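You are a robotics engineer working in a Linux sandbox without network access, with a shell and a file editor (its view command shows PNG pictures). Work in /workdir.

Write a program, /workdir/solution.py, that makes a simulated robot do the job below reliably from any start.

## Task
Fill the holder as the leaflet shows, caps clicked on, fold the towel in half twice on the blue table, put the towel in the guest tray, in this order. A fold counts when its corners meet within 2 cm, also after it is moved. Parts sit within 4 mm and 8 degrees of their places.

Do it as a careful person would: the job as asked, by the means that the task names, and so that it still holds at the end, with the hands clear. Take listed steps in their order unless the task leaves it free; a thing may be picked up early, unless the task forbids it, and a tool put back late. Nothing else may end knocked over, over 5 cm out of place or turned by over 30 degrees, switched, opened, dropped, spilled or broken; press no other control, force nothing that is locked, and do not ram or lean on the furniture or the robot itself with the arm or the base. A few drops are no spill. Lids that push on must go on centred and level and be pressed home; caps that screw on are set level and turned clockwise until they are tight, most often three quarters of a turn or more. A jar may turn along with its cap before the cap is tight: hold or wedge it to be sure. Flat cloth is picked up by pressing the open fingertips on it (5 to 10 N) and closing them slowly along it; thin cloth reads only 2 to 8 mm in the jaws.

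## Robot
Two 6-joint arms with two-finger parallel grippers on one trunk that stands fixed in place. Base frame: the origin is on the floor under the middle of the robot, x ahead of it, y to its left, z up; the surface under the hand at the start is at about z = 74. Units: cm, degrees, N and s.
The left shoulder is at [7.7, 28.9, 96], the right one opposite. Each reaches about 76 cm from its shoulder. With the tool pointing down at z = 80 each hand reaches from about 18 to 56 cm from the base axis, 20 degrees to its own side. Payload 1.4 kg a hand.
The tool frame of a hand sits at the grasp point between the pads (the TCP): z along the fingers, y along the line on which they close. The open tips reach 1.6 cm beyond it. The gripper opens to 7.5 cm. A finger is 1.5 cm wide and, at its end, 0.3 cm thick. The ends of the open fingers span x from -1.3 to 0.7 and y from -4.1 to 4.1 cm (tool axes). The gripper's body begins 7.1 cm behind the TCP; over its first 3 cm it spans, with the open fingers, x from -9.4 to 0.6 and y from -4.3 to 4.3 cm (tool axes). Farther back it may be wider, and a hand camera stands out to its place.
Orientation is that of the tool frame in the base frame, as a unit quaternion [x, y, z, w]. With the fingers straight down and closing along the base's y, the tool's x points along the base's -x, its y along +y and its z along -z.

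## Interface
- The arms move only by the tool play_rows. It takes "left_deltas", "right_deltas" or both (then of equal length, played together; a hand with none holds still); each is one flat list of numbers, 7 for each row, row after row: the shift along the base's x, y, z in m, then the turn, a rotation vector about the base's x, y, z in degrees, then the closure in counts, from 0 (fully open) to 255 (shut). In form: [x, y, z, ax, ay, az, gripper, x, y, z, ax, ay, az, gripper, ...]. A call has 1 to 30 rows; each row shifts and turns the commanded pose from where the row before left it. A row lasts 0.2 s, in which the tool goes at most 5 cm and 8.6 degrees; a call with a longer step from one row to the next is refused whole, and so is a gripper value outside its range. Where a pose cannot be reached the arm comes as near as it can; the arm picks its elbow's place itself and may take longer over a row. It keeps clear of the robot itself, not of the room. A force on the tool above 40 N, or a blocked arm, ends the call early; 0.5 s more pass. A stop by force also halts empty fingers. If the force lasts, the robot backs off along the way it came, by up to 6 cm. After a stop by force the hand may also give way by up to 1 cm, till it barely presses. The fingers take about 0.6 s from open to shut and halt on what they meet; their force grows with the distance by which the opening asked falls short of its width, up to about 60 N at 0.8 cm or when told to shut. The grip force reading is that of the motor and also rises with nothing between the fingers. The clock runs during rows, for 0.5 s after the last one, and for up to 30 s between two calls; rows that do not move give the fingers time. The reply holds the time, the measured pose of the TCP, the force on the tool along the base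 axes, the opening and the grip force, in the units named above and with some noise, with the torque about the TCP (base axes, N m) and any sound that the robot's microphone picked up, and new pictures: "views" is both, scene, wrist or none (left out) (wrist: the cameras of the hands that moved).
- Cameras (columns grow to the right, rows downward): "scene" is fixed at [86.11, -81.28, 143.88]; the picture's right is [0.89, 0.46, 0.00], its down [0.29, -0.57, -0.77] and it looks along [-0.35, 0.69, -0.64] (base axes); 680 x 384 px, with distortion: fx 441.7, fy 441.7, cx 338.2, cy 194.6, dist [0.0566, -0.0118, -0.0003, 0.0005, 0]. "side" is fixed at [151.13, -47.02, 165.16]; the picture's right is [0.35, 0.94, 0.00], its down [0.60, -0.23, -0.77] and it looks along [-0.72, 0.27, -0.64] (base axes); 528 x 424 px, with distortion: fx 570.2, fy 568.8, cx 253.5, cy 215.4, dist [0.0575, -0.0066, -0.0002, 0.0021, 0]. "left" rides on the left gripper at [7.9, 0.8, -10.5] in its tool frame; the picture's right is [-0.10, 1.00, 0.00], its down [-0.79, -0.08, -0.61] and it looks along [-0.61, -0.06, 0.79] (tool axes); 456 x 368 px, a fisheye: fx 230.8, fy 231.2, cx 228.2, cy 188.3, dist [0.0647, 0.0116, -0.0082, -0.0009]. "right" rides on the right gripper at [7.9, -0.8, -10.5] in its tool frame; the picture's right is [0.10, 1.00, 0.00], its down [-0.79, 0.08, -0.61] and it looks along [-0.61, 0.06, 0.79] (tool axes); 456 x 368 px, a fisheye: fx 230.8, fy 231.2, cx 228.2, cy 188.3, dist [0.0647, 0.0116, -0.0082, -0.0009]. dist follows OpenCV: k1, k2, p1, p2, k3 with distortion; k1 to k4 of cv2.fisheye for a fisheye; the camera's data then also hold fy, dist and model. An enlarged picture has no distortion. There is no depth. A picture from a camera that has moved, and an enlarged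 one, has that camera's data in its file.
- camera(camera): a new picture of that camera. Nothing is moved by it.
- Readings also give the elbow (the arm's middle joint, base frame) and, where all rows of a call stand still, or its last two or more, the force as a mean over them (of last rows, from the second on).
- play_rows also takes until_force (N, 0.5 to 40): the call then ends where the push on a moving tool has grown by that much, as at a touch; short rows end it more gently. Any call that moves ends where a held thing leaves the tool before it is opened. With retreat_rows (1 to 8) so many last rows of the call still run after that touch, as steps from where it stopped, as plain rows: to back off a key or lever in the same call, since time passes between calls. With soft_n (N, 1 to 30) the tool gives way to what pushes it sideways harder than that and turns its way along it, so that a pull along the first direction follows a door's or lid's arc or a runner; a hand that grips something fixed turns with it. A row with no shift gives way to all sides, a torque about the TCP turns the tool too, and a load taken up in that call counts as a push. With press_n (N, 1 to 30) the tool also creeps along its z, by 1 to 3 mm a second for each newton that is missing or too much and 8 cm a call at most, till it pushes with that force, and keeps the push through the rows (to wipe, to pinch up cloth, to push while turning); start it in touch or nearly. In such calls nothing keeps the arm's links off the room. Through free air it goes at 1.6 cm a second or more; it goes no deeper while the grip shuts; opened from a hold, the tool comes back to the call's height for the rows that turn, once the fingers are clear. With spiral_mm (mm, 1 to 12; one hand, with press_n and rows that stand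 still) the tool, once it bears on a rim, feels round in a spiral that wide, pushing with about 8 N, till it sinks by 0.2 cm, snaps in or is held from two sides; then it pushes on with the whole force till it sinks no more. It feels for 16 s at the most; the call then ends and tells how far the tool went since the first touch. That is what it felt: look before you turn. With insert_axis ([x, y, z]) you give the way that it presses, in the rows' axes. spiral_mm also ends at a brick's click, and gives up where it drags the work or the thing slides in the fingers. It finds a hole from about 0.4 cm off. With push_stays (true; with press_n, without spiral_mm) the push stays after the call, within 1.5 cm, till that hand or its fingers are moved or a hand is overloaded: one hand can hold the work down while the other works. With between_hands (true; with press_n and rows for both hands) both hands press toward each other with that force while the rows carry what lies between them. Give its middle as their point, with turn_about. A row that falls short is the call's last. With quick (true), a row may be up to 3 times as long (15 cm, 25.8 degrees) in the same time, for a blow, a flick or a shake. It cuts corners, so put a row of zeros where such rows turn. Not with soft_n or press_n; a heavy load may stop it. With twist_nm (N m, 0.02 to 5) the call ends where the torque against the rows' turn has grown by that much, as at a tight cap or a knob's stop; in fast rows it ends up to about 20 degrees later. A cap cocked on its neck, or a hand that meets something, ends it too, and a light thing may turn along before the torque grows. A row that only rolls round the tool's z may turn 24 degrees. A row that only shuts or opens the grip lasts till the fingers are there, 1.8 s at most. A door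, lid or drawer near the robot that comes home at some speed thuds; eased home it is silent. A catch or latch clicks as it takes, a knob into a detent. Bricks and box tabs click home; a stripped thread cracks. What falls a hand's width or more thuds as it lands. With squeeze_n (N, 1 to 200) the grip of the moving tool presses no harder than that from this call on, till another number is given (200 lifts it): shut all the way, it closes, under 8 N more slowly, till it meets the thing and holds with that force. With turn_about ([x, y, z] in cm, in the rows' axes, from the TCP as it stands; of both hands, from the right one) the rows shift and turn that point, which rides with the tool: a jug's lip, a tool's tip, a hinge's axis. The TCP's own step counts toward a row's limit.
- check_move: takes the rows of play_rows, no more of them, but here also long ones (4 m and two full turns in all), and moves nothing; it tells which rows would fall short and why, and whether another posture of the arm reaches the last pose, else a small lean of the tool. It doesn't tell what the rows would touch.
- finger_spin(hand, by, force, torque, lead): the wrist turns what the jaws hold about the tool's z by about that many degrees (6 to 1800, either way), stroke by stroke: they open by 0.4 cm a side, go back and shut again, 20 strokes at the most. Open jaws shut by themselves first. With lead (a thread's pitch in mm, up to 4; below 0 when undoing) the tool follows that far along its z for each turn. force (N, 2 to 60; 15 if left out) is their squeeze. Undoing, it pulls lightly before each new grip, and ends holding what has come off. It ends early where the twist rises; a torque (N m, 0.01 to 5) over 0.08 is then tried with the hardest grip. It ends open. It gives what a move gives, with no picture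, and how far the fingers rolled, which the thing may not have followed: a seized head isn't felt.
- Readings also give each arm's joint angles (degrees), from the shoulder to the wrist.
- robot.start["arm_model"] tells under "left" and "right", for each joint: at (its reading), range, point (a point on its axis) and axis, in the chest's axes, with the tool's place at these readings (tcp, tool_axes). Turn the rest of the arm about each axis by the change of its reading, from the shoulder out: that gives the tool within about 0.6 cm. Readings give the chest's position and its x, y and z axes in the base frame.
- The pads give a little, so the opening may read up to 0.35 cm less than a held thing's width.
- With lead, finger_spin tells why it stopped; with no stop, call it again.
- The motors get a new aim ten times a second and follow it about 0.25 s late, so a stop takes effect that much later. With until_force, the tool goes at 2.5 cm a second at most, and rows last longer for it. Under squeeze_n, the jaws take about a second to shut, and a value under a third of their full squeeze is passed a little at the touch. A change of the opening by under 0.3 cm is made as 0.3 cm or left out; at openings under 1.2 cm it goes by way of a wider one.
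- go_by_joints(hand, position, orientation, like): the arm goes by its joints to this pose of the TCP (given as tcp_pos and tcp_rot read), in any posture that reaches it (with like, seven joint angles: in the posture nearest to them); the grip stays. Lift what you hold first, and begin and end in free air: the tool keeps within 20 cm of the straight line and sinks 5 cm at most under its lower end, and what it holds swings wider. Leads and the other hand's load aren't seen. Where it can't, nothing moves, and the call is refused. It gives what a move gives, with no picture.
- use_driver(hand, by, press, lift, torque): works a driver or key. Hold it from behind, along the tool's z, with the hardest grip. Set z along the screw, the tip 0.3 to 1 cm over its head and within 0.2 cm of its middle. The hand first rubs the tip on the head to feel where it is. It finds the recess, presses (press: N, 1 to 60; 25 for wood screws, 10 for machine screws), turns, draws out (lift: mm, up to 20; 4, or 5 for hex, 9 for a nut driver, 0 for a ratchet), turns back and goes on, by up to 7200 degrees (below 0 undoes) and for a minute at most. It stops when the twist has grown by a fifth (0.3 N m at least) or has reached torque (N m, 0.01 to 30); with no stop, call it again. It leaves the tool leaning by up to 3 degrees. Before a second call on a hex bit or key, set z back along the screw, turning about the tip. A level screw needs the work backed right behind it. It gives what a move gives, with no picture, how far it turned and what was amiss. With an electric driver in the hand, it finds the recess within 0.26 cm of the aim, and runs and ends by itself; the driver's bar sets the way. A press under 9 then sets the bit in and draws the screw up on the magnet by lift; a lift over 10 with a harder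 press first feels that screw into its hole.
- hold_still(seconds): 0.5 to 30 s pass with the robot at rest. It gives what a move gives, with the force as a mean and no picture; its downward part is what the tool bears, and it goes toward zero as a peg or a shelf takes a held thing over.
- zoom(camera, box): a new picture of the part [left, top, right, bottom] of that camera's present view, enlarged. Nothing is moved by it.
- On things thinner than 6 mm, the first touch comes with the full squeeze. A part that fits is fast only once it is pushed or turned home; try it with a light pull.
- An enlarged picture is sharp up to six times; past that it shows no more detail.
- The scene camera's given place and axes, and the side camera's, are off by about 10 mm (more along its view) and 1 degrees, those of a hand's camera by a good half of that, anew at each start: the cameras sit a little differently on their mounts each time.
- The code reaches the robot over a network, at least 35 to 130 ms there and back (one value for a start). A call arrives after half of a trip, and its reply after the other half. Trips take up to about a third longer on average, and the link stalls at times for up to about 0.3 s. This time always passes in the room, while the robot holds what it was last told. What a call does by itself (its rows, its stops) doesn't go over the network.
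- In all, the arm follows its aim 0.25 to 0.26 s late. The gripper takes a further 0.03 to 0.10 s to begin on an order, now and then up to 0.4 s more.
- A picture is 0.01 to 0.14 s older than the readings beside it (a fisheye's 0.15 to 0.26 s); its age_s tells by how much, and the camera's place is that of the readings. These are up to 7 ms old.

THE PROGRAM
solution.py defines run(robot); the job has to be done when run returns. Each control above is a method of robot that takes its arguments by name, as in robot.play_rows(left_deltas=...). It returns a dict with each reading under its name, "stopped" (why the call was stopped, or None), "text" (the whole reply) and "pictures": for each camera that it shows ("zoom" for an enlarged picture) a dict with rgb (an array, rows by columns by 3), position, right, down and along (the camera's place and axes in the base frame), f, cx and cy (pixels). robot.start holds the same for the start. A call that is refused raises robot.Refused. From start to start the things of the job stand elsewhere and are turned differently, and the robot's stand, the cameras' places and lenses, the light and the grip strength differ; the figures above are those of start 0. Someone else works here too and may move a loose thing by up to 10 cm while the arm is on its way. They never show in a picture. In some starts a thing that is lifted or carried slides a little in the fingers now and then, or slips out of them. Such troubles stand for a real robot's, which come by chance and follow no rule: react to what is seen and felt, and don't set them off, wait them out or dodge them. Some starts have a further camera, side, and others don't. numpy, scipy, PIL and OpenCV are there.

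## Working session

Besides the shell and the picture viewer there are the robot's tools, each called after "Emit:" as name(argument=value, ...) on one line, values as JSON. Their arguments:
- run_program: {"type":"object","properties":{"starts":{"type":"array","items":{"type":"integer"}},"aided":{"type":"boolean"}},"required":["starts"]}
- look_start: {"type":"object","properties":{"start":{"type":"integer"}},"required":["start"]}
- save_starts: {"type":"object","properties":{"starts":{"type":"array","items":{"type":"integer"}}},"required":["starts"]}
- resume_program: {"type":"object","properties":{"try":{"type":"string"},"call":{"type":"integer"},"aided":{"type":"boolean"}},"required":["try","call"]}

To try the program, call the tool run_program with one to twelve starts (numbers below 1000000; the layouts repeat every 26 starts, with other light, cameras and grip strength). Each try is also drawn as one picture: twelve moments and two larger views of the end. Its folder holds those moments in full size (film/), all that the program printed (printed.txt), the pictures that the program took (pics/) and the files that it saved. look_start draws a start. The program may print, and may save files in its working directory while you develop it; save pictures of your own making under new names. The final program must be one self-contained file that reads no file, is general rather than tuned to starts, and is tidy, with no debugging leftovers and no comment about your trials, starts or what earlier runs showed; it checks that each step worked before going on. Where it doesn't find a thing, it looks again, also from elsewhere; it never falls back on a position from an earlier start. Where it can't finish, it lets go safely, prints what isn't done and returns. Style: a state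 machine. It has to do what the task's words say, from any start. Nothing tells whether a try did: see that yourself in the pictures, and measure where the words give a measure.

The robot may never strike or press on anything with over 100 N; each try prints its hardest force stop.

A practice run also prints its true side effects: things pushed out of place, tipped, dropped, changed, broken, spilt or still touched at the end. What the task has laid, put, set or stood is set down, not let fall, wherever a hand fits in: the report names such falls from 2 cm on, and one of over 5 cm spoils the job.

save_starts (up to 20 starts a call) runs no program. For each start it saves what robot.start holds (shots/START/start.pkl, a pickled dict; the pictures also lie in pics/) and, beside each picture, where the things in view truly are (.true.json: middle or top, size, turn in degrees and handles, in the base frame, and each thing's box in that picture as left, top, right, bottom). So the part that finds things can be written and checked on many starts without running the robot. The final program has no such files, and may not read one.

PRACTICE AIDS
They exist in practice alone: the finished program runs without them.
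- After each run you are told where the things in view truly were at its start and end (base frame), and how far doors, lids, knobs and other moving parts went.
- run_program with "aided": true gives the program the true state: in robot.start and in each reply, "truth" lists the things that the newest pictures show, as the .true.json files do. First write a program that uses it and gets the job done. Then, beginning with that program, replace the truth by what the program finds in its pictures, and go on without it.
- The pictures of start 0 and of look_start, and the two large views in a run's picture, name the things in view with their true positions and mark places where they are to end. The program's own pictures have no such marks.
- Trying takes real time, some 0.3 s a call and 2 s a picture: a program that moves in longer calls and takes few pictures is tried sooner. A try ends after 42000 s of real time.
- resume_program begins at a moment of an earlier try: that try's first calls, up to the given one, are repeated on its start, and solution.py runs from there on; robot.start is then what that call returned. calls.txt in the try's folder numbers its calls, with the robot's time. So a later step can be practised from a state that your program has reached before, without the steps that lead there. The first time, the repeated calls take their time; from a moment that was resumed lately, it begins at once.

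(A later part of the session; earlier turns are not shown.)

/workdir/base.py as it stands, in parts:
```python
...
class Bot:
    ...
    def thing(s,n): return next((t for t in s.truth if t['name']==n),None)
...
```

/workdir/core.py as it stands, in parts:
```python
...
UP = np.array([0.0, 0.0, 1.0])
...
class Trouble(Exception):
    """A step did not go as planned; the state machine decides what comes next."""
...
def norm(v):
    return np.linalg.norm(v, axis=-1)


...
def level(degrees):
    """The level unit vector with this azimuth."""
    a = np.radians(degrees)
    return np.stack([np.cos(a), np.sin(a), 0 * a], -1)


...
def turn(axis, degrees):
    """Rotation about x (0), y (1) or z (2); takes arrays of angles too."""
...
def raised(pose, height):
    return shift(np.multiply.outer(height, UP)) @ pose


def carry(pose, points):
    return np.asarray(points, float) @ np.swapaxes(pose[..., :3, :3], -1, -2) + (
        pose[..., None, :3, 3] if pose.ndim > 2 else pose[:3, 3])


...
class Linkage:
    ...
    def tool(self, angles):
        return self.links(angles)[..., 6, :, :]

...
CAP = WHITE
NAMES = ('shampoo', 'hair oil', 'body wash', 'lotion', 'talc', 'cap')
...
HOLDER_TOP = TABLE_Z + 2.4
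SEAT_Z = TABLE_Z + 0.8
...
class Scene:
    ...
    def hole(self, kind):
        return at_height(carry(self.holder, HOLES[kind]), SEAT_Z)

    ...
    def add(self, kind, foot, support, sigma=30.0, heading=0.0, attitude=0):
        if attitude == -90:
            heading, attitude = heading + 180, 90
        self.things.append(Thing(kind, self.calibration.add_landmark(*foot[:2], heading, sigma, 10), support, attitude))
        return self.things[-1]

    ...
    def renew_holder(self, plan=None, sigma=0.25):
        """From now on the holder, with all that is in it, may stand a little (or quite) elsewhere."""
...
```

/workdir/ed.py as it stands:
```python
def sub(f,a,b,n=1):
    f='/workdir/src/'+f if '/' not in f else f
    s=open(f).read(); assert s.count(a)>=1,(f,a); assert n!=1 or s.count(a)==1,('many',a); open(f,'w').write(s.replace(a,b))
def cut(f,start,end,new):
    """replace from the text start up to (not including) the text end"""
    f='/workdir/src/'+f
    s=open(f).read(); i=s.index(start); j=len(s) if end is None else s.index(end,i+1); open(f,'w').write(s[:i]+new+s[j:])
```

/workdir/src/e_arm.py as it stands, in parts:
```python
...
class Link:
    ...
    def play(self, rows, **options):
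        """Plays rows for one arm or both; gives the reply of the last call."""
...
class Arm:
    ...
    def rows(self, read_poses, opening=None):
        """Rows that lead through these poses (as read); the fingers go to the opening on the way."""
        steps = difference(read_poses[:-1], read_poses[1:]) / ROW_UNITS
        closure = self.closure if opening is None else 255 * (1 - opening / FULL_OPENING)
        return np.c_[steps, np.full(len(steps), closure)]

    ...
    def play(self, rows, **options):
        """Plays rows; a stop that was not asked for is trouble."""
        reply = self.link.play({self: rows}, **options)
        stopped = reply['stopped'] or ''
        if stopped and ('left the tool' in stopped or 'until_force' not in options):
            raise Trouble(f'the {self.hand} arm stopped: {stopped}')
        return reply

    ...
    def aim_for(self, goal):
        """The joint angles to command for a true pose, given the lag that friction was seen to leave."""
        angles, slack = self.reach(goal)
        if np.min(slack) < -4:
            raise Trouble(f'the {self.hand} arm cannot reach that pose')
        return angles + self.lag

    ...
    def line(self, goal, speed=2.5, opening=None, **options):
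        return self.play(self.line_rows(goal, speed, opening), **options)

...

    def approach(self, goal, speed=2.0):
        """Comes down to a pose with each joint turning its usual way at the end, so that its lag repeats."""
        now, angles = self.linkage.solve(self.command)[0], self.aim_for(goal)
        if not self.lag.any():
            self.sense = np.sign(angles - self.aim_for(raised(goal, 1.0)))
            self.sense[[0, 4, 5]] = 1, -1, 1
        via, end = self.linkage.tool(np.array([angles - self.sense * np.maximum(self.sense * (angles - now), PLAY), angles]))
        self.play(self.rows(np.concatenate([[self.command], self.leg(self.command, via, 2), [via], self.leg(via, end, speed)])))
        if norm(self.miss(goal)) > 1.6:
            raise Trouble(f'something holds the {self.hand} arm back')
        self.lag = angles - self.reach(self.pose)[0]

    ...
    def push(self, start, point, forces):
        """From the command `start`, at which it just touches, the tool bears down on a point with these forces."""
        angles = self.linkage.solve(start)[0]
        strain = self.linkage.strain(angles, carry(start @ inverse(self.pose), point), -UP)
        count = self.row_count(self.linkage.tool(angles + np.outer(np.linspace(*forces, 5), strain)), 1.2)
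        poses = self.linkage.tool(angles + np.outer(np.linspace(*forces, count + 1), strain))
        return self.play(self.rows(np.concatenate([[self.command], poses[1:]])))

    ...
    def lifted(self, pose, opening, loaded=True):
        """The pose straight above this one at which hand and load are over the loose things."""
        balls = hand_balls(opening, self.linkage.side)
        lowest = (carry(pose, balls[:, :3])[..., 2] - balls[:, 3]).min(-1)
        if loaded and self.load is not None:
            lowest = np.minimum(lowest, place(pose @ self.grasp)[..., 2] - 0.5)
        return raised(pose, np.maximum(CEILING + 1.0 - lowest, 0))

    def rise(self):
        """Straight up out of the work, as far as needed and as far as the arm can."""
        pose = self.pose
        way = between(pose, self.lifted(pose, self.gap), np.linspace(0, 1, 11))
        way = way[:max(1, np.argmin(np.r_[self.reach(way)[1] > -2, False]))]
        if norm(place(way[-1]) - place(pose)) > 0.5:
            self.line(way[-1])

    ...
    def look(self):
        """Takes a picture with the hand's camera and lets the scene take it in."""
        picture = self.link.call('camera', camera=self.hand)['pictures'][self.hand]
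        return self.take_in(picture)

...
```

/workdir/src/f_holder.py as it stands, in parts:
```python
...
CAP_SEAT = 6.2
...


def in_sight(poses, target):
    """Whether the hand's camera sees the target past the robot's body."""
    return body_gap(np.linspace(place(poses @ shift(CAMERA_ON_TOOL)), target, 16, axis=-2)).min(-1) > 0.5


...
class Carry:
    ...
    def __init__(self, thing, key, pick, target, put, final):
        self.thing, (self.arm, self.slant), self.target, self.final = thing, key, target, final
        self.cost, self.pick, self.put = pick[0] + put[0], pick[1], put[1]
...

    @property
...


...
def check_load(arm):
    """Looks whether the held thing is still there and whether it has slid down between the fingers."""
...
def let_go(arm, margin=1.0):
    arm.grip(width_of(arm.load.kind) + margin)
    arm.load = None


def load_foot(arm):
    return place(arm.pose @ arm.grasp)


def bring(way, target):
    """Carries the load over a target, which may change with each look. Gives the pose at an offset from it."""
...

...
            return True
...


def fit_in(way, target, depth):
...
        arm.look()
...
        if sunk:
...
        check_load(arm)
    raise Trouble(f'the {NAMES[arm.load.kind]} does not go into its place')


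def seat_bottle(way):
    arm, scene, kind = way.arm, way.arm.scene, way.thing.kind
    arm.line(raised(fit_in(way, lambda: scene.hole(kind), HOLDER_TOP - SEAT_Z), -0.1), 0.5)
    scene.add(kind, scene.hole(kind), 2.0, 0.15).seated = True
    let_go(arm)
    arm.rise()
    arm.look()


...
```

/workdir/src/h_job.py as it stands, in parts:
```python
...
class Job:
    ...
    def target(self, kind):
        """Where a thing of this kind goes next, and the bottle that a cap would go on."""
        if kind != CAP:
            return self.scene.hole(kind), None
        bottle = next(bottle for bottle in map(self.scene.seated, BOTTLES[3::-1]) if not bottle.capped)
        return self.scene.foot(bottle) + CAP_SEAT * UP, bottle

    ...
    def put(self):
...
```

```bash
cd /workdir && cat > e1.py <<'E'
from ed import *
cut('f_holder.py','def fit_in(',None,'''def feel_round(way, pose_at, rim):
    """Bears lightly on the rim and feels round in a growing spiral. Tells whether the load has sunk in."""
    arm, heights = way.arm, []
    arm.line(pose_at(0 * UP), 0.4)
    for stroke in range(7):
        heights.append(load_foot(arm)[2] - rim)
        if way.snapped or heights[-1] < np.clip(max(heights) - 0.45, -0.65 + 0.1 * (stroke > 0), -0.38):
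            return True
        turns = stroke + np.arange(1, 7) / 6
        spiral = level(180 - 270 * turns) * (1, 1.5, 0) * (0.3 + 0.12 * turns[:, None])
        if stroke < 6:
            arm.pass_by([pose_at(offset) for offset in carry(turn(2, way.put[0]), spiral)])
    return False


def fit_in(way, target, depth):
    """Lowers the load into (or over) an opening of this depth. Gives the pose in which it would be home."""
    arm, over = way.arm, bring(way, target)
    for start in carry(turn(2, way.put[0]), STARTS) + depth * UP:
        arm.approach(over(start + 1.5 * UP))
        arm.look()
        arm.approach(over(start + 0.6 * UP), 0.7)
        sunk = feel_round(way, lambda offset: over(start + offset - 1.1 * UP), target()[2] + depth)
        arm.scene.renew_holder(sigma=0.15)
        if sunk:
            arm.line(over((depth - 1) * UP), 0.5)
            return over(0 * UP)
        arm.line(arm.lifted(over(start + 3 * UP), arm.gap))
        check_load(arm)
    raise Trouble(f'the {NAMES[arm.load.kind]} does not go into its place')


def seat_bottle(way):
    arm, scene, kind = way.arm, way.arm.scene, way.thing.kind
    arm.line(raised(fit_in(way, lambda: scene.hole(kind), HOLDER_TOP - SEAT_Z), -0.1), 0.5)
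    scene.add(kind, scene.hole(kind), 2.0, 0.15).seated = True
    let_go(arm)
    arm.rise()
    arm.look()


def press_cap(way, bottle):
    """Sets the cap over the neck and bears down on it, harder and harder, till it snaps."""
    arm, scene = way.arm, way.arm.scene
    fit_in(way, lambda: scene.foot(bottle) + CAP_SEAT * UP, 1.0)
    touching, foot, force = arm.read_pose, load_foot(arm), 0
    while force < 34 and not way.snapped and norm(load_foot(arm) - foot) < 0.5 + 0.065 * force:
        harder = force + (10 if force == 0 else 5)
        arm.push(touching, foot, (force, harder))
        force = harder
    if force:
        arm.push(touching, foot, (force, 0))
    scene.renew_holder()
    if not way.snapped:
        raise Trouble(f'the cap does not snap onto the {NAMES[bottle.kind]}')
    bottle.capped = True
    let_go(arm)
    arm.rise()
    arm.look()


''')
cut('f_holder.py','# Offsets along and across','\n\ndef in_sight','''# Where the load is first set on a rim, along and across the hand's heading: a soft wrist slides it ahead.
STARTS = ((-0.22, 0, 0), (-0.22, 0.3, 0), (-0.22, -0.3, 0))
''')
sub('f_holder.py','''        self.setbacks = 0
''','''        self.setbacks, self.snaps = 0, self.arm.link.snaps

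    @property
    def snapped(self):
        return self.thing.kind == CAP and self.final and self.arm.link.snaps > self.snaps
''')
sub('e_arm.py','''    def approach(self''','''    def pass_by(self, goals):
        """Goes through true poses that lie close together, one to a row."""
        return self.play(self.rows(np.concatenate([[self.command], self.linkage.tool(self.aim_for(np.array(goals)))])))

    def approach(self''')
sub('h_job.py','''                arm.load = None
            arm.rise()''','''                arm.load = None
            if arm.load and self.way.snapped:
                self.target(CAP)[1].capped = True
                let_go(arm)
            arm.rise()''')
E
python e1.py; python build.py dev.py
echo ok
```

```text
ok
```

Emit:
run_program(starts=[0,4,7,8,11,16,18,24,25,29,38,45], aided=true)

```text
start 0: the program ran to its end; ended at 347 s after 227 calls; force stops 0; side effects: none; picture: runs/023_start0/film.png
truly, at the start (base frame, cm): mini shampoo bottle middle [22.2, 4.5, 77.6], turned -44.0 degrees; mini hair oil bottle middle [37.7, 16.0, 77.6], turned 0.0 degrees; mini body wash bottle middle [39.8, 27.1, 77.6], turned 13.0 degrees; mini lotion bottle middle [32.6, -6.4, 77.6], turned -63.0 degrees; talc shaker middle [45.0, 12.4, 77.3], turned -27.0 degrees; bottle cap middle [21.5, 10.8, 74.8], turned -145.0 degrees; bottle cap middle [32.0, 6.0, 74.8], turned -31.0 degrees; bottle cap middle [32.2, 20.5, 74.8], turned -26.0 degrees; bottle cap middle [46.5, 3.4, 74.8], turned 89.0 degrees; towel middle [53.1, -16.4, 76.1], its own corners [[44.6, -13.7, 74.3], [55.3, -21.4, 74.3], [56.1, -24.1, 77.1], [46.2, -5.3, 74.3]], 24% lying open; blue table top [64.3, 4.9, 74.0], turned -45.0 degrees; tray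 top [75.0, -30.8, 74.5], turned -31.0 degrees; bottle holder middle [63.3, 3.9, 75.2], turned -45.0 degrees
truly, at the end (base frame, cm): mini shampoo bottle middle [55.3, 11.7, 78.4], turned 65.0 degrees; mini hair oil bottle middle [59.3, 8.0, 78.4], turned 2.0 degrees; mini body wash bottle middle [63.1, 3.9, 78.4], turned -7.0 degrees; mini lotion bottle middle [67.3, -0.1, 78.4], turned -78.0 degrees; talc shaker middle [71.3, -3.9, 78.1], turned -67.0 degrees; bottle cap middle [55.3, 11.7, 81.9], turned -9.0 degrees; bottle cap middle [67.3, -0.1, 81.9], turned -59.0 degrees; bottle cap middle [59.3, 8.0, 81.9], turned -28.0 degrees; bottle cap middle [63.1, 3.9, 81.9], turned 99.0 degrees; towel middle [53.1, -16.4, 76.1], its own corners [[44.6, -13.7, 74.3], [55.3, -21.4, 74.3], [56.1, -24.1, 77.1], [46.2, -5.3, 74.3]], 24% lying open; blue table top [64.3, 4.9, 74.0], turned -45.0 degrees; tray top [75.0, -30.8, 74.5], turned -31.0 degrees; bottle holder middle [63.3, 3.9, 75.2], turned -45.0 degrees; leaflet middle [72.7, 30.7, 87.3], turned -45.0 degrees
[] ['talc', 'lotion+', 'body wash+', 'hair oil+', 'shampoo+']

start 4: the program ran to its end; ended at 250 s after 186 calls; force stops 0; side effects: none; picture: runs/023_start4/film.png
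truly, at the start (base frame, cm): mini shampoo bottle middle [34.3, 53.0, 77.6], turned -91.0 degrees; mini hair oil bottle middle [24.2, 27.5, 77.6], turned 127.0 degrees; mini body wash bottle middle [24.8, 61.6, 77.6], turned 143.0 degrees; mini lotion bottle middle [17.9, 60.2, 77.6], turned -6.0 degrees; talc shaker middle [36.6, 66.9, 77.3], turned 11.0 degrees; bottle cap middle [5.5, 45.2, 74.8], turned -90.0 degrees; bottle cap middle [24.7, 36.7, 74.8], turned 48.0 degrees; bottle cap middle [31.8, 47.9, 74.8], turned -61.0 degrees; bottle cap middle [23.6, 46.9, 74.8], turned -168.0 degrees; towel middle [40.3, 22.2, 76.1], its own corners [[35.9, 29.8, 74.3], [38.6, 17.0, 74.3], [37.1, 15.2, 76.9], [43.8, 34.2, 74.3]], 24% lying open; blue table top [50.2, 40.3, 74.0], turned -45.0 degrees; tray top [65.7, 8.3, 74.5], turned -51.0 degrees; bottle holder middle [49.1, 39.2, 75.2], turned -45.0 degrees
truly, at the end (base frame, cm): mini shampoo bottle middle [41.2, 47.1, 78.4], turned -44.0 degrees; mini hair oil bottle middle [45.1, 43.1, 78.4], turned -147.0 degrees; mini body wash bottle middle [49.0, 39.2, 78.4], turned 52.0 degrees; mini lotion bottle middle [53.1, 35.3, 78.4], turned -66.0 degrees; talc shaker middle [57.1, 31.2, 78.1], turned -37.0 degrees; bottle cap middle [5.5, 45.2, 74.8], turned -90.0 degrees; bottle cap middle [45.1, 43.1, 81.9], turned 17.0 degrees; bottle cap middle [49.0, 39.2, 81.9], turned -98.0 degrees; bottle cap middle [53.1, 35.3, 81.9], turned -159.0 degrees; towel middle [40.3, 22.2, 76.1], its own corners [[35.9, 29.8, 74.3], [38.6, 17.0, 74.3], [37.1, 15.2, 76.9], [43.8, 34.2, 74.3]], 24% lying open; blue table top [50.2, 40.3, 74.0], turned -45.0 degrees; tray top [65.7, 8.3, 74.5], turned -51.0 degrees; bottle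 holder middle [49.1, 39.2, 75.2], turned -45.0 degrees; leaflet middle [68.2, 43.8, 87.3], turned -42.0 degrees; guest tray middle [65.7, 8.3, 75.4], turned -51.0 degrees
['there is no way to grip the things that are left', 'there is no way to grip the things that are left', 'there is no way to grip the things that are left', 'there is no way to grip the things that are left', 'there is no way to grip the things that are left', 'there is no way to grip the things that are left', 'there is no way to grip the things that are left', 'there is no way to grip the things that are left', 'there is no way to grip the things that are left'] ['talc', 'lotion+', 'body wash+', 'hair oil+', 'shampoo']

start 7: the program ran to its end; ended at 285 s after 213 calls; force stops 0; side effects: none; picture: runs/023_start7/film.png
truly, at the start (base frame, cm): mini shampoo bottle middle [40.4, 33.3, 77.6], turned 161.0 degrees; mini hair oil bottle middle [38.5, 55.8, 77.6], turned 54.0 degrees; mini body wash bottle middle [30.6, 24.4, 77.6], turned 17.0 degrees; mini lotion bottle middle [43.6, 42.8, 77.6], turned -162.0 degrees; talc shaker middle [31.8, 41.4, 77.3], turned -5.0 degrees; bottle cap middle [35.8, 22.4, 74.8], turned -46.0 degrees; bottle cap middle [21.2, 40.0, 74.8], turned -19.0 degrees; bottle cap middle [43.9, 27.1, 74.8], turned 70.0 degrees; bottle cap middle [25.4, 28.1, 74.8], turned -24.0 degrees; towel middle [52.0, 6.1, 76.2], its own corners [[44.9, 13.0, 74.3], [50.3, 0.8, 74.3], [52.0, -3.6, 76.5], [50.2, 18.1, 74.3]], 24% lying open; blue table top [64.3, 26.2, 74.0], turned -45.0 degrees; tray top [75.7, -10.7, 74.5], turned -36.0 degrees; bottle holder middle [63.3, 25.1, 75.2], turned -45.0 degrees; leaflet middle [69.5, 44.5, 87.3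], turned -45.0 degrees
truly, at the end (base frame, cm): mini shampoo bottle middle [55.5, 33.0, 78.4], turned 142.0 degrees; mini hair oil bottle middle [59.2, 29.0, 78.4], turned -1.0 degrees; mini body wash bottle middle [63.3, 25.2, 78.4], turned 57.0 degrees; mini lotion bottle middle [67.2, 21.1, 78.4], turned 172.0 degrees; talc shaker middle [71.4, 17.2, 78.1], turned -71.0 degrees; bottle cap middle [63.3, 25.2, 81.9], turned -36.0 degrees; bottle cap middle [55.5, 33.0, 81.9], turned 56.0 degrees; bottle cap middle [67.2, 21.1, 81.9], turned 66.0 degrees; bottle cap middle [59.2, 29.0, 81.9], turned 41.0 degrees; towel middle [52.0, 6.1, 76.2], its own corners [[44.9, 13.0, 74.3], [50.3, 0.8, 74.3], [52.0, -3.6, 76.5], [50.2, 18.1, 74.3]], 24% lying open; blue table top [64.3, 26.2, 74.0], turned -45.0 degrees; tray top [75.7, -10.7, 74.5], turned -36.0 degrees; bottle holder middle [63.3, 25.1, 75.2], turned -45.0 degrees; leaflet middle [69.5, 44.5, 87.3], turned -45.0 degrees
[] ['talc', 'lotion+', 'body wash+', 'hair oil+', 'shampoo+']

start 8: the program ran to its end; ended at 344 s after 226 calls; force stops 0; side effects: none; picture: runs/023_start8/film.png
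truly, at the start (base frame, cm): mini shampoo bottle middle [69.6, 21.6, 77.6], turned -65.0 degrees; mini hair oil bottle middle [47.2, 11.8, 77.6], turned -151.0 degrees; mini body wash bottle middle [44.0, 19.3, 77.6], turned 171.0 degrees; mini lotion bottle middle [50.2, 25.9, 77.6], turned -160.0 degrees; talc shaker middle [56.4, 20.4, 77.3], turned 166.0 degrees; bottle cap middle [64.5, 2.7, 74.8], turned 32.0 degrees; bottle cap middle [60.3, 9.2, 74.8], turned -127.0 degrees; bottle cap middle [55.0, 0.1, 74.8], turned 70.0 degrees; bottle cap middle [70.8, 1.9, 74.8], turned 51.0 degrees; towel middle [35.0, -3.3, 76.1], its own corners [[41.0, 4.4, 74.3], [29.8, -2.9, 74.3], [21.8, -8.8, 74.6], [47.0, 1.3, 74.3]], 26% lying open; blue table top [54.4, -14.9, 74.0], turned -135.0 degrees; tray top [23.7, -28.8, 74.5], turned -148.0 degrees; guest tray middle [23.7, -28.8, 75.4], turned -148.0 degrees; bottle holder middle [53.4, -13.8, 75.2], turned -135.0 degrees
truly, at the end (base frame, cm): mini shampoo bottle middle [61.3, -5.7, 78.4], turned -106.0 degrees; mini hair oil bottle middle [57.4, -9.8, 78.4], turned -160.0 degrees; mini body wash bottle middle [53.4, -13.6, 78.4], turned 128.0 degrees; mini lotion bottle middle [49.4, -17.7, 78.4], turned 156.0 degrees; talc shaker middle [45.6, -21.7, 78.1], turned 124.0 degrees; bottle cap middle [57.4, -9.8, 81.9], turned 18.0 degrees; bottle cap middle [53.4, -13.6, 81.9], turned -149.0 degrees; bottle cap middle [49.4, -17.7, 81.9], turned 55.0 degrees; bottle cap middle [61.3, -5.7, 81.9], turned 26.0 degrees; towel middle [35.0, -3.3, 76.1], its own corners [[41.0, 4.4, 74.3], [29.8, -2.9, 74.3], [21.8, -8.8, 74.6], [47.0, 1.3, 74.3]], 26% lying open; blue table top [54.4, -14.9, 74.0], turned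 -135.0 degrees; tray top [23.7, -28.8, 74.5], turned -148.0 degrees; bottle holder middle [53.4, -13.8, 75.2], turned -135.0 degrees; leaflet middle [73.1, -24.3, 87.3], turned -133.0 degrees; guest tray middle [23.7, -28.8, 75.4], turned -148.0 degrees
[] ['talc', 'lotion+', 'body wash+', 'hair oil+', 'shampoo+']

start 11: the program ran to its end; ended at 494 s after 349 calls; force stops 0; side effects: none; picture: runs/023_start11/film.png
truly, at the start (base frame, cm): mini shampoo bottle middle [47.9, 29.6, 77.6], turned 35.0 degrees; mini hair oil bottle middle [30.9, 48.5, 77.6], turned -173.0 degrees; mini body wash bottle middle [33.0, 16.1, 77.6], turned -88.0 degrees; mini lotion bottle middle [41.9, 19.9, 77.6], turned -124.0 degrees; talc shaker middle [26.8, 23.8, 77.3], turned 107.0 degrees; bottle cap middle [20.0, 22.1, 74.8], turned 82.0 degrees; bottle cap middle [34.2, 7.4, 74.8], turned 52.0 degrees; bottle cap middle [36.5, 33.7, 74.8], turned -138.0 degrees; bottle cap middle [22.1, 8.8, 74.8], turned -66.0 degrees; towel middle [50.9, -0.7, 76.3], its own corners [[44.9, 6.8, 74.3], [49.6, -5.6, 74.3], [50.2, -9.4, 78.6], [51.9, 12.0, 74.5]], 24% lying open; blue table top [60.8, 15.6, 74.0], turned -45.0 degrees; tray top [74.5, -20.1, 74.5], turned -36.0 degrees; bottle holder middle [59.8, 14.5, 75.2], turned -45.0 degrees
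truly, at the end (base frame, cm): mini shampoo bottle middle [51.8, 22.3, 78.4], turned -15.0 degrees; mini hair oil bottle middle [55.8, 18.5, 78.4], turned 123.0 degrees; mini body wash bottle middle [59.6, 14.5, 78.4], turned -75.0 degrees; mini lotion bottle middle [63.7, 10.4, 78.4], turned -128.0 degrees; talc shaker middle [67.6, 6.5, 78.1], turned 163.0 degrees; bottle cap middle [51.8, 22.3, 81.9], turned 66.0 degrees; bottle cap middle [63.7, 10.4, 81.9], turned 72.0 degrees; bottle cap middle [59.6, 14.5, 81.9], turned -160.0 degrees; bottle cap middle [55.8, 18.5, 81.9], turned 79.0 degrees; towel middle [50.9, -0.7, 76.3], its own corners [[44.9, 6.8, 74.3], [49.6, -5.6, 74.3], [50.2, -9.4, 78.6], [51.9, 12.0, 74.5]], 24% lying open; blue table top [60.8, 15.6, 74.0], turned -45.0 degrees; tray top [74.5, -20.1, 74.5], turned -36.0 degrees; bottle holder middle [59.8, 14.5, 75.2], turned -45.0 degrees; leaflet middle [78.9, 24.6, 87.3], turned -44.0 degrees
['the cap does not go into its place', 'the cap does not snap onto the shampoo'] ['talc', 'lotion+', 'body wash+', 'hair oil+', 'shampoo+']

start 16: the program ran to its end; ended at 355 s after 241 calls; force stops 0; side effects: none; picture: runs/023_start16/film.png
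truly, at the start (base frame, cm): mini shampoo bottle middle [36.3, -7.2, 77.6], turned 46.0 degrees; mini hair oil bottle middle [21.5, 8.5, 77.6], turned 44.0 degrees; mini body wash bottle middle [27.3, 11.8, 77.6], turned -112.0 degrees; mini lotion bottle middle [49.8, 18.4, 77.6], turned -54.0 degrees; talc shaker middle [50.9, 29.9, 77.3], turned 132.0 degrees; bottle cap middle [42.7, 35.5, 74.8], turned 35.0 degrees; bottle cap middle [31.3, 40.8, 74.8], turned 17.0 degrees; bottle cap middle [30.2, 0.8, 74.8], turned -6.0 degrees; bottle cap middle [50.4, 7.9, 74.8], turned -76.0 degrees; towel middle [57.3, -15.8, 76.4], its own corners [[51.0, -8.3, 74.3], [56.1, -20.8, 74.3], [56.6, -24.3, 78.3], [57.0, -3.5, 74.5]], 23% lying open; blue table top [64.3, 4.9, 74.0], turned -45.0 degrees; tray top [76.8, -30.0, 74.5], turned -45.0 degrees
truly, at the end (base frame, cm): mini shampoo bottle middle [55.4, 11.8, 78.4], turned 77.0 degrees; mini hair oil bottle middle [59.4, 7.9, 78.4], turned 150.0 degrees; mini body wash bottle middle [63.3, 4.0, 78.4], turned -38.0 degrees; mini lotion bottle middle [67.1, 0.0, 78.4], turned -66.0 degrees; talc shaker middle [71.3, -4.0, 78.1], turned 84.0 degrees; bottle cap middle [67.1, 0.0, 81.9], turned 0.0 degrees; bottle cap middle [59.4, 7.9, 81.9], turned -43.0 degrees; bottle cap middle [63.3, 4.0, 81.9], turned 19.0 degrees; bottle cap middle [55.4, 11.8, 81.9], turned -145.0 degrees; towel middle [57.2, -15.8, 76.3], its own corners [[51.0, -8.3, 74.3], [56.1, -20.9, 74.3], [56.6, -24.3, 78.1], [57.0, -3.4, 74.5]], 23% lying open; blue table top [64.3, 4.9, 74.0], turned -45.0 degrees; tray top [76.8, -30.0, 74.5], turned -45.0 degrees; bottle holder middle [63.3, 3.9, 75.2], turned -45.0 degrees; leaflet middle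 [83.8, 9.5, 87.3], turned -55.0 degrees
[] ['lotion+', 'body wash+', 'hair oil+', 'shampoo+', 'talc']

start 18: the program ran to its end; ended at 162 s after 112 calls; force stops 0; side effects: none; picture: runs/023_start18/film.png
truly, at the start (base frame, cm): mini shampoo bottle middle [40.0, 35.9, 77.6], turned -53.0 degrees; mini hair oil bottle middle [18.2, 33.6, 77.6], turned 150.0 degrees; mini body wash bottle middle [32.5, 33.8, 77.6], turned -35.0 degrees; mini lotion bottle middle [32.7, 43.8, 77.6], turned 28.0 degrees; talc shaker middle [23.7, 18.9, 77.3], turned 108.0 degrees; bottle cap middle [54.5, 48.9, 74.8], turned -144.0 degrees; bottle cap middle [35.9, 27.9, 74.8], turned -83.0 degrees; bottle cap middle [43.9, 27.7, 74.8], turned 75.0 degrees; bottle cap middle [29.4, 20.6, 74.8], turned -170.0 degrees; towel middle [34.2, -0.6, 76.3], its own corners [[34.0, 9.2, 74.3], [30.2, -4.1, 74.3], [30.7, -13.4, 77.0], [42.0, 9.0, 74.3]], 22% lying open; blue table top [49.0, 8.0, 74.0], turned -90.0 degrees; tray top [36.7, -27.9, 74.5], turned -117.0 degrees; guest tray middle [36.7, -27.9, 75.4], turned -117.0 degrees; bottle holder middle [47.5, 8.0, 75.2], turned -90.0 degrees
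truly, at the end (base frame, cm): mini shampoo bottle middle [47.4, 19.2, 78.4], turned -78.0 degrees; mini hair oil bottle middle [18.2, 33.6, 77.6], turned 150.0 degrees; mini body wash bottle middle [47.5, 8.1, 78.4], turned -131.0 degrees; mini lotion bottle middle [47.4, 2.5, 78.4], turned -63.0 degrees; talc shaker middle [47.5, -3.3, 78.1], turned 70.0 degrees; bottle cap middle [54.5, 48.9, 74.8], turned -144.0 degrees; bottle cap middle [35.9, 27.9, 74.8], turned -83.0 degrees; bottle cap middle [43.9, 27.7, 74.8], turned 75.0 degrees; bottle cap middle [29.4, 20.6, 74.8], turned -170.0 degrees; towel middle [34.2, -0.6, 76.3], its own corners [[34.0, 9.2, 74.3], [30.2, -4.1, 74.3], [30.7, -13.4, 77.0], [42.0, 9.0, 74.3]], 22% lying open; blue table top [49.0, 8.0, 74.0], turned -90.0 degrees; tray top [36.7, -27.9, 74.5], turned -117.0 degrees; bottle holder middle [47.5, 8.0, 75.2], turned -90.0 degrees; leaflet middle [68.3, 17.6, 87.3], turned -81.0 degrees; guest tray middle [36.7, -27.9, 75.4], turned -117.0 degrees
['there is no way to grip the things that are left', 'there is no way to grip the things that are left', 'there is no way to grip the things that are left', 'there is no way to grip the things that are left', 'there is no way to grip the things that are left', 'there is no way to grip the things that are left', 'there is no way to grip the things that are left', 'there is no way to grip the things that are left', 'there is no way to grip the things that are left'] ['talc', 'lotion', 'body wash', 'shampoo']

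start 24: the program ran to its end; ended at 414 s after 294 calls; force stops 0; side effects: none; picture: runs/023_start24/film.png
truly, at the start (base frame, cm): mini shampoo bottle middle [36.0, 27.1, 77.6], turned -161.0 degrees; mini hair oil bottle middle [55.2, 32.0, 77.6], turned 50.0 degrees; mini body wash bottle middle [47.2, 35.9, 77.6], turned -162.0 degrees; mini lotion bottle middle [24.9, 16.7, 77.6], turned 35.0 degrees; talc shaker middle [39.8, 17.7, 77.3], turned 35.0 degrees; bottle cap middle [28.6, 31.1, 74.8], turned 89.0 degrees; bottle cap middle [39.4, 36.9, 74.8], turned 35.0 degrees; bottle cap middle [39.0, 7.8, 74.8], turned 120.0 degrees; bottle cap middle [33.8, 20.6, 74.8], turned -89.0 degrees; towel middle [34.3, 1.1, 76.4], its own corners [[33.6, 10.9, 74.3], [30.6, -2.7, 74.3], [28.6, -3.2, 76.9], [39.6, 12.1, 74.8]], 23% lying open; blue table top [49.0, -2.0, 74.0], turned -90.0 degrees; tray top [35.8, -34.6, 74.5], turned -117.0 degrees; bottle holder middle [47.5, -2.0, 75.2], turned -90.0 degrees; guest tray middle [35.8, -34.6, 75.4], turned -117.0 degrees; leaflet middle [70.6, -12.7, 87.3], turned -86.0 degrees
truly, at the end (base frame, cm): mini shampoo bottle middle [47.6, 9.3, 78.4], turned 118.0 degrees; mini hair oil bottle middle [47.5, 3.7, 78.4], turned -15.0 degrees; mini body wash bottle middle [47.4, -1.9, 78.4], turned 122.0 degrees; mini lotion bottle middle [47.4, -7.5, 78.4], turned 24.0 degrees; talc shaker middle [47.4, -13.3, 78.1], turned 3.0 degrees; bottle cap middle [47.5, 3.7, 81.9], turned 101.0 degrees; bottle cap middle [47.4, -1.9, 81.9], turned -13.0 degrees; bottle cap middle [39.0, 7.8, 74.8], turned 120.0 degrees; bottle cap middle [47.4, -7.5, 81.9], turned -112.0 degrees;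 towel middle [34.3, 1.1, 76.4], its own corners [[33.6, 10.9, 74.3], [30.6, -2.7, 74.3], [28.6, -3.2, 76.9], [39.6, 12.1, 74.8]], 23% lying open; blue table top [49.0, -2.0, 74.0], turned -90.0 degrees; tray top [35.8, -34.6, 74.5], turned -117.0 degrees; guest tray middle [35.8, -34.6, 75.4], turned -117.0 degrees
[] ['talc', 'lotion+', 'body wash+', 'hair oil+', 'shampoo']

start 25: the program ran to its end; ended at 383 s after 251 calls; force stops 0; side effects: none; picture: runs/023_start25/film.png
truly, at the start (base frame, cm): mini shampoo bottle middle [36.2, 20.1, 77.6], turned -33.0 degrees; mini hair oil bottle middle [47.7, 26.7, 77.6], turned 57.0 degrees; mini body wash bottle middle [26.4, 25.2, 77.6], turned -150.0 degrees; mini lotion bottle middle [28.4, 15.7, 77.6], turned -70.0 degrees; talc shaker middle [55.0, 20.2, 77.3], turned 86.0 degrees; bottle cap middle [37.8, 8.1, 74.8], turned 9.0 degrees; bottle cap middle [49.0, 12.7, 74.8], turned 6.0 degrees; bottle cap middle [65.1, 29.2, 74.8], turned 53.0 degrees; bottle cap middle [33.8, 14.3, 74.8], turned -67.0 degrees; towel middle [38.0, -12.3, 76.1], its own corners [[39.5, -3.6, 74.3], [33.2, -15.1, 74.3], [31.3, -15.2, 76.8], [48.3, -4.8, 74.5]], 24% lying open; blue table top [54.0, -7.0, 74.0], turned -90.0 degrees; tray top [43.2, -39.3, 74.5], turned -121.0 degrees; bottle holder middle [52.5, -7.0, 75.2], turned -90.0 degrees; guest tray middle [43.2, -39.3, 75.4], turned -121.0 degrees
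truly, at the end (base frame, cm): mini shampoo bottle middle [52.5, 4.2, 78.4], turned -75.0 degrees; mini hair oil bottle middle [52.5, -1.3, 78.4], turned 28.0 degrees; mini body wash bottle middle [52.5, -7.1, 78.4], turned -46.0 degrees; mini lotion bottle middle [52.4, -12.7, 78.4], turned -68.0 degrees; talc shaker middle [52.6, -18.3, 78.1], turned 45.0 degrees; bottle cap middle [52.4, -12.7, 81.9], turned -20.0 degrees; bottle cap middle [52.5, -1.3, 81.9], turned -7.0 degrees; bottle cap middle [52.5, 4.2, 81.9], turned 25.0 degrees; bottle cap middle [52.5, -7.1, 81.9], turned -102.0 degrees; towel middle [38.1, -12.4, 76.0], its own corners [[39.5, -3.6, 74.3], [33.2, -15.2, 74.3], [31.3, -15.3, 76.8], [48.2, -4.8, 74.5]], 24% lying open; blue table top [54.0, -7.0, 74.0], turned -90.0 degrees; tray top [43.2, -39.3, 74.5], turned -121.0 degrees; bottle holder middle [52.5, -7.0, 75.2], turned -90.0 degrees; leaflet middle [73.6, 2.7, 87.3], turned -99.0 degrees; guest tray middle [43.2, -39.3, 75.4], turned -121.0 degrees
['the right arm stopped: stopped in row 6 (right hand): the held thing left the tool; the commanded pose is now the measured one'] ['talc', 'lotion+', 'hair oil+', 'shampoo+', 'body wash+']

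start 29: the program ran to its end; ended at 378 s after 243 calls; force stops 0; side effects: none; picture: runs/023_start29/film.png
truly, at the start (base frame, cm): mini shampoo bottle middle [51.7, 18.0, 77.6], turned 176.0 degrees; mini hair oil bottle middle [76.4, 18.5, 77.6], turned 27.0 degrees; mini body wash bottle middle [32.2, 11.8, 77.6], turned 161.0 degrees; mini lotion bottle middle [62.8, 14.0, 77.6], turned -108.0 degrees; talc shaker middle [52.3, 7.5, 77.3], turned 70.0 degrees; bottle cap middle [45.7, 26.6, 74.8], turned -64.0 degrees; bottle cap middle [54.1, 23.5, 74.8], turned 90.0 degrees; bottle cap middle [52.6, 38.8, 74.8], turned -158.0 degrees; bottle cap middle [46.7, 10.9, 74.8], turned 67.0 degrees; towel middle [46.9, -14.5, 76.3], its own corners [[43.2, -5.2, 74.3], [43.0, -18.4, 74.3], [44.2, -27.9, 74.3], [49.9, -3.7, 74.3]], 26% lying open; blue table top [64.0, -7.0, 74.0], turned -90.0 degrees; tray top [48.1, -42.3, 74.5], turned -119.0 degrees; guest tray middle [48.1, -42.3, 75.4], turned -119.0 degrees; bottle holder middle [62.5, -7.0, 75.2], turned -90.0 degrees
truly, at the end (base frame, cm): mini shampoo bottle middle [62.5, 4.3, 78.4], turned 166.0 degrees; mini hair oil bottle middle [62.4, -1.3, 78.4], turned 36.0 degrees; mini body wash bottle middle [62.6, -7.1, 78.4], turned 132.0 degrees; mini lotion bottle middle [62.6, -12.6, 78.4], turned -145.0 degrees; talc shaker middle [62.6, -18.2, 78.1], turned 58.0 degrees; bottle cap middle [62.6, -7.1, 81.9], turned -93.0 degrees; bottle cap middle [62.4, -1.3, 81.9], turned 69.0 degrees; bottle cap middle [62.5, 4.3, 81.9], turned 166.0 degrees; bottle cap middle [62.6, -12.6, 81.9], turned 39.0 degrees; towel middle [46.9, -14.6, 76.1], its own corners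 [[43.2, -5.2, 74.3], [42.9, -18.6, 74.3], [44.2, -28.0, 74.3], [49.9, -3.6, 74.3]], 27% lying open; blue table top [64.0, -7.0, 74.0], turned -90.0 degrees; tray top [48.1, -42.3, 74.5], turned -119.0 degrees; bottle holder middle [62.5, -7.0, 75.2], turned -90.0 degrees; leaflet middle [78.0, -17.2, 87.3], turned -87.0 degrees; guest tray middle [48.1, -42.3, 75.4], turned -119.0 degrees
['the lotion is not as it was seen before', 'the hair oil is not as it was seen before'] ['talc', 'body wash+', 'lotion+', 'shampoo+', 'hair oil+']

start 38: the program ran to its end; ended at 509 s after 303 calls; force stops 0; side effects: none; picture: runs/023_start38/film.png
truly, at the start (base frame, cm): mini shampoo bottle middle [34.0, 12.3, 77.6], turned -83.0 degrees; mini hair oil bottle middle [62.5, 10.0, 77.6], turned -25.0 degrees; mini body wash bottle middle [35.3, 3.7, 77.6], turned -104.0 degrees; mini lotion bottle middle [36.1, 24.2, 77.6], turned 137.0 degrees; talc shaker middle [65.4, 26.3, 77.3], turned -29.0 degrees; bottle cap middle [44.5, 16.1, 74.8], turned -129.0 degrees; bottle cap middle [39.1, 11.9, 74.8], turned -66.0 degrees; bottle cap middle [45.8, 22.8, 74.8], turned -29.0 degrees; bottle cap middle [51.4, 7.2, 74.8], turned 155.0 degrees; towel middle [40.3, -18.8, 76.5], its own corners [[37.4, -9.5, 74.3], [36.5, -22.6, 74.3], [43.6, -33.7, 77.6], [44.5, -9.0, 74.3]], 25% lying open; blue table top [59.0, -12.0, 74.0], turned -90.0 degrees; tray top [55.1, -38.5, 74.5], turned -92.0 degrees; bottle holder middle [57.5, -12.0, 75.2], turned -90.0 degrees; guest tray middle [55.1, -38.5, 75.4], turned -92.0 degrees
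truly, at the end (base frame, cm): mini shampoo bottle middle [57.6, -0.9, 78.4], turned -81.0 degrees; mini hair oil bottle middle [57.4, -6.5, 78.4], turned -41.0 degrees; mini body wash bottle middle [57.4, -11.9, 78.4], turned 165.0 degrees; mini lotion bottle middle [57.4, -17.7, 78.4], turned 150.0 degrees; talc shaker middle [57.5, -23.1, 78.1], turned -51.0 degrees; bottle cap middle [57.4, -6.5, 81.9], turned -110.0 degrees; bottle cap middle [57.4, -17.7, 81.9], turned -104.0 degrees; bottle cap middle [57.6, -0.9, 81.9], turned -49.0 degrees; bottle cap middle [57.4, -11.9, 81.9], turned 135.0 degrees; towel middle [40.3, -18.8, 76.5], its own corners [[37.4, -9.5, 74.3], [36.5, -22.6, 74.3], [43.6, -33.7, 77.6], [44.5, -9.0, 74.3]], 25% lying open; blue table top [59.0, -12.0, 74.0], turned -90.0 degrees; tray top [55.1, -38.5, 74.5], turned -92.0 degrees; bottle holder middle [57.5, -12.0, 75.2], turned -90.0 degrees; leaflet middle [82.1, -22.3, 87.3], turned -94.0 degrees; guest tray middle [55.1, -38.5, 75.4], turned -92.0 degrees
['the talc is not as it was seen before', 'the talc is not as it was seen before'] ['lotion+', 'body wash+', 'hair oil+', 'shampoo+', 'talc']

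start 45: the program ran to its end; ended at 314 s after 223 calls; force stops 0; side effects: none; picture: runs/023_start45/film.png
truly, at the start (base frame, cm): mini shampoo bottle middle [38.2, 21.0, 77.6], turned 176.0 degrees; mini hair oil bottle middle [31.7, 27.9, 77.6], turned 53.0 degrees; mini body wash bottle middle [38.9, 13.8, 77.6], turned 165.0 degrees; mini lotion bottle middle [45.4, 1.2, 77.6], turned 135.0 degrees; talc shaker middle [25.4, 0.7, 77.3], turned -65.0 degrees; bottle cap middle [44.9, 38.9, 74.8], turned -68.0 degrees; bottle cap middle [53.7, 31.5, 74.8], turned -56.0 degrees; bottle cap middle [39.9, 4.5, 74.8], turned -173.0 degrees; bottle cap middle [48.1, 17.1, 74.8], turned 27.0 degrees; towel middle [36.4, -15.8, 76.4], its own corners [[36.6, -6.3, 74.3], [31.8, -19.5, 74.3], [31.2, -15.9, 79.2], [45.1, -7.5, 74.3]], 21% lying open; blue table top [54.0, -7.0, 74.0], turned -90.0 degrees; tray top [39.1, -34.6, 74.5], turned -94.0 degrees; bottle holder middle [52.5, -7.0, 75.2], turned -90.0 degrees; guest tray middle [39.1, -34.6, 75.4], turned -94.0 degrees; leaflet middle [73.7, -8.9, 87.3], turned -94.0 degrees
truly, at the end (base frame, cm): mini shampoo bottle middle [52.5, 4.2, 78.4], turned 148.0 degrees; mini hair oil bottle middle [52.5, -1.3, 78.4], turned 38.0 degrees; mini body wash bottle middle [52.5, -7.1, 78.4], turned -177.0 degrees; mini lotion bottle middle [52.5, -12.7, 78.4], turned 176.0 degrees; talc shaker middle [52.6, -18.3, 78.1], turned -109.0 degrees; bottle cap middle [52.5, 4.2, 81.9], turned -110.0 degrees; bottle cap middle [52.5, -1.3, 81.9], turned -91.0 degrees; bottle cap middle [52.5, -12.7, 81.9], turned 162.0 degrees; bottle cap middle [52.5, -7.1, 81.9], turned 6.0 degrees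; towel middle [36.4, -15.8, 76.4], its own corners [[36.6, -6.3, 74.3], [31.8, -19.5, 74.3], [31.2, -15.9, 79.2], [45.1, -7.5, 74.3]], 21% lying open; blue table top [54.0, -7.0, 74.0], turned -90.0 degrees; tray top [39.1, -34.6, 74.5], turned -94.0 degrees; bottle holder middle [52.5, -7.0, 75.2], turned -90.0 degrees; leaflet middle [73.7, -8.9, 87.3], turned -94.0 degrees; guest tray middle [39.1, -34.6, 75.4], turned -94.0 degrees
[] ['talc', 'lotion+', 'body wash+', 'hair oil+', 'shampoo+']
```

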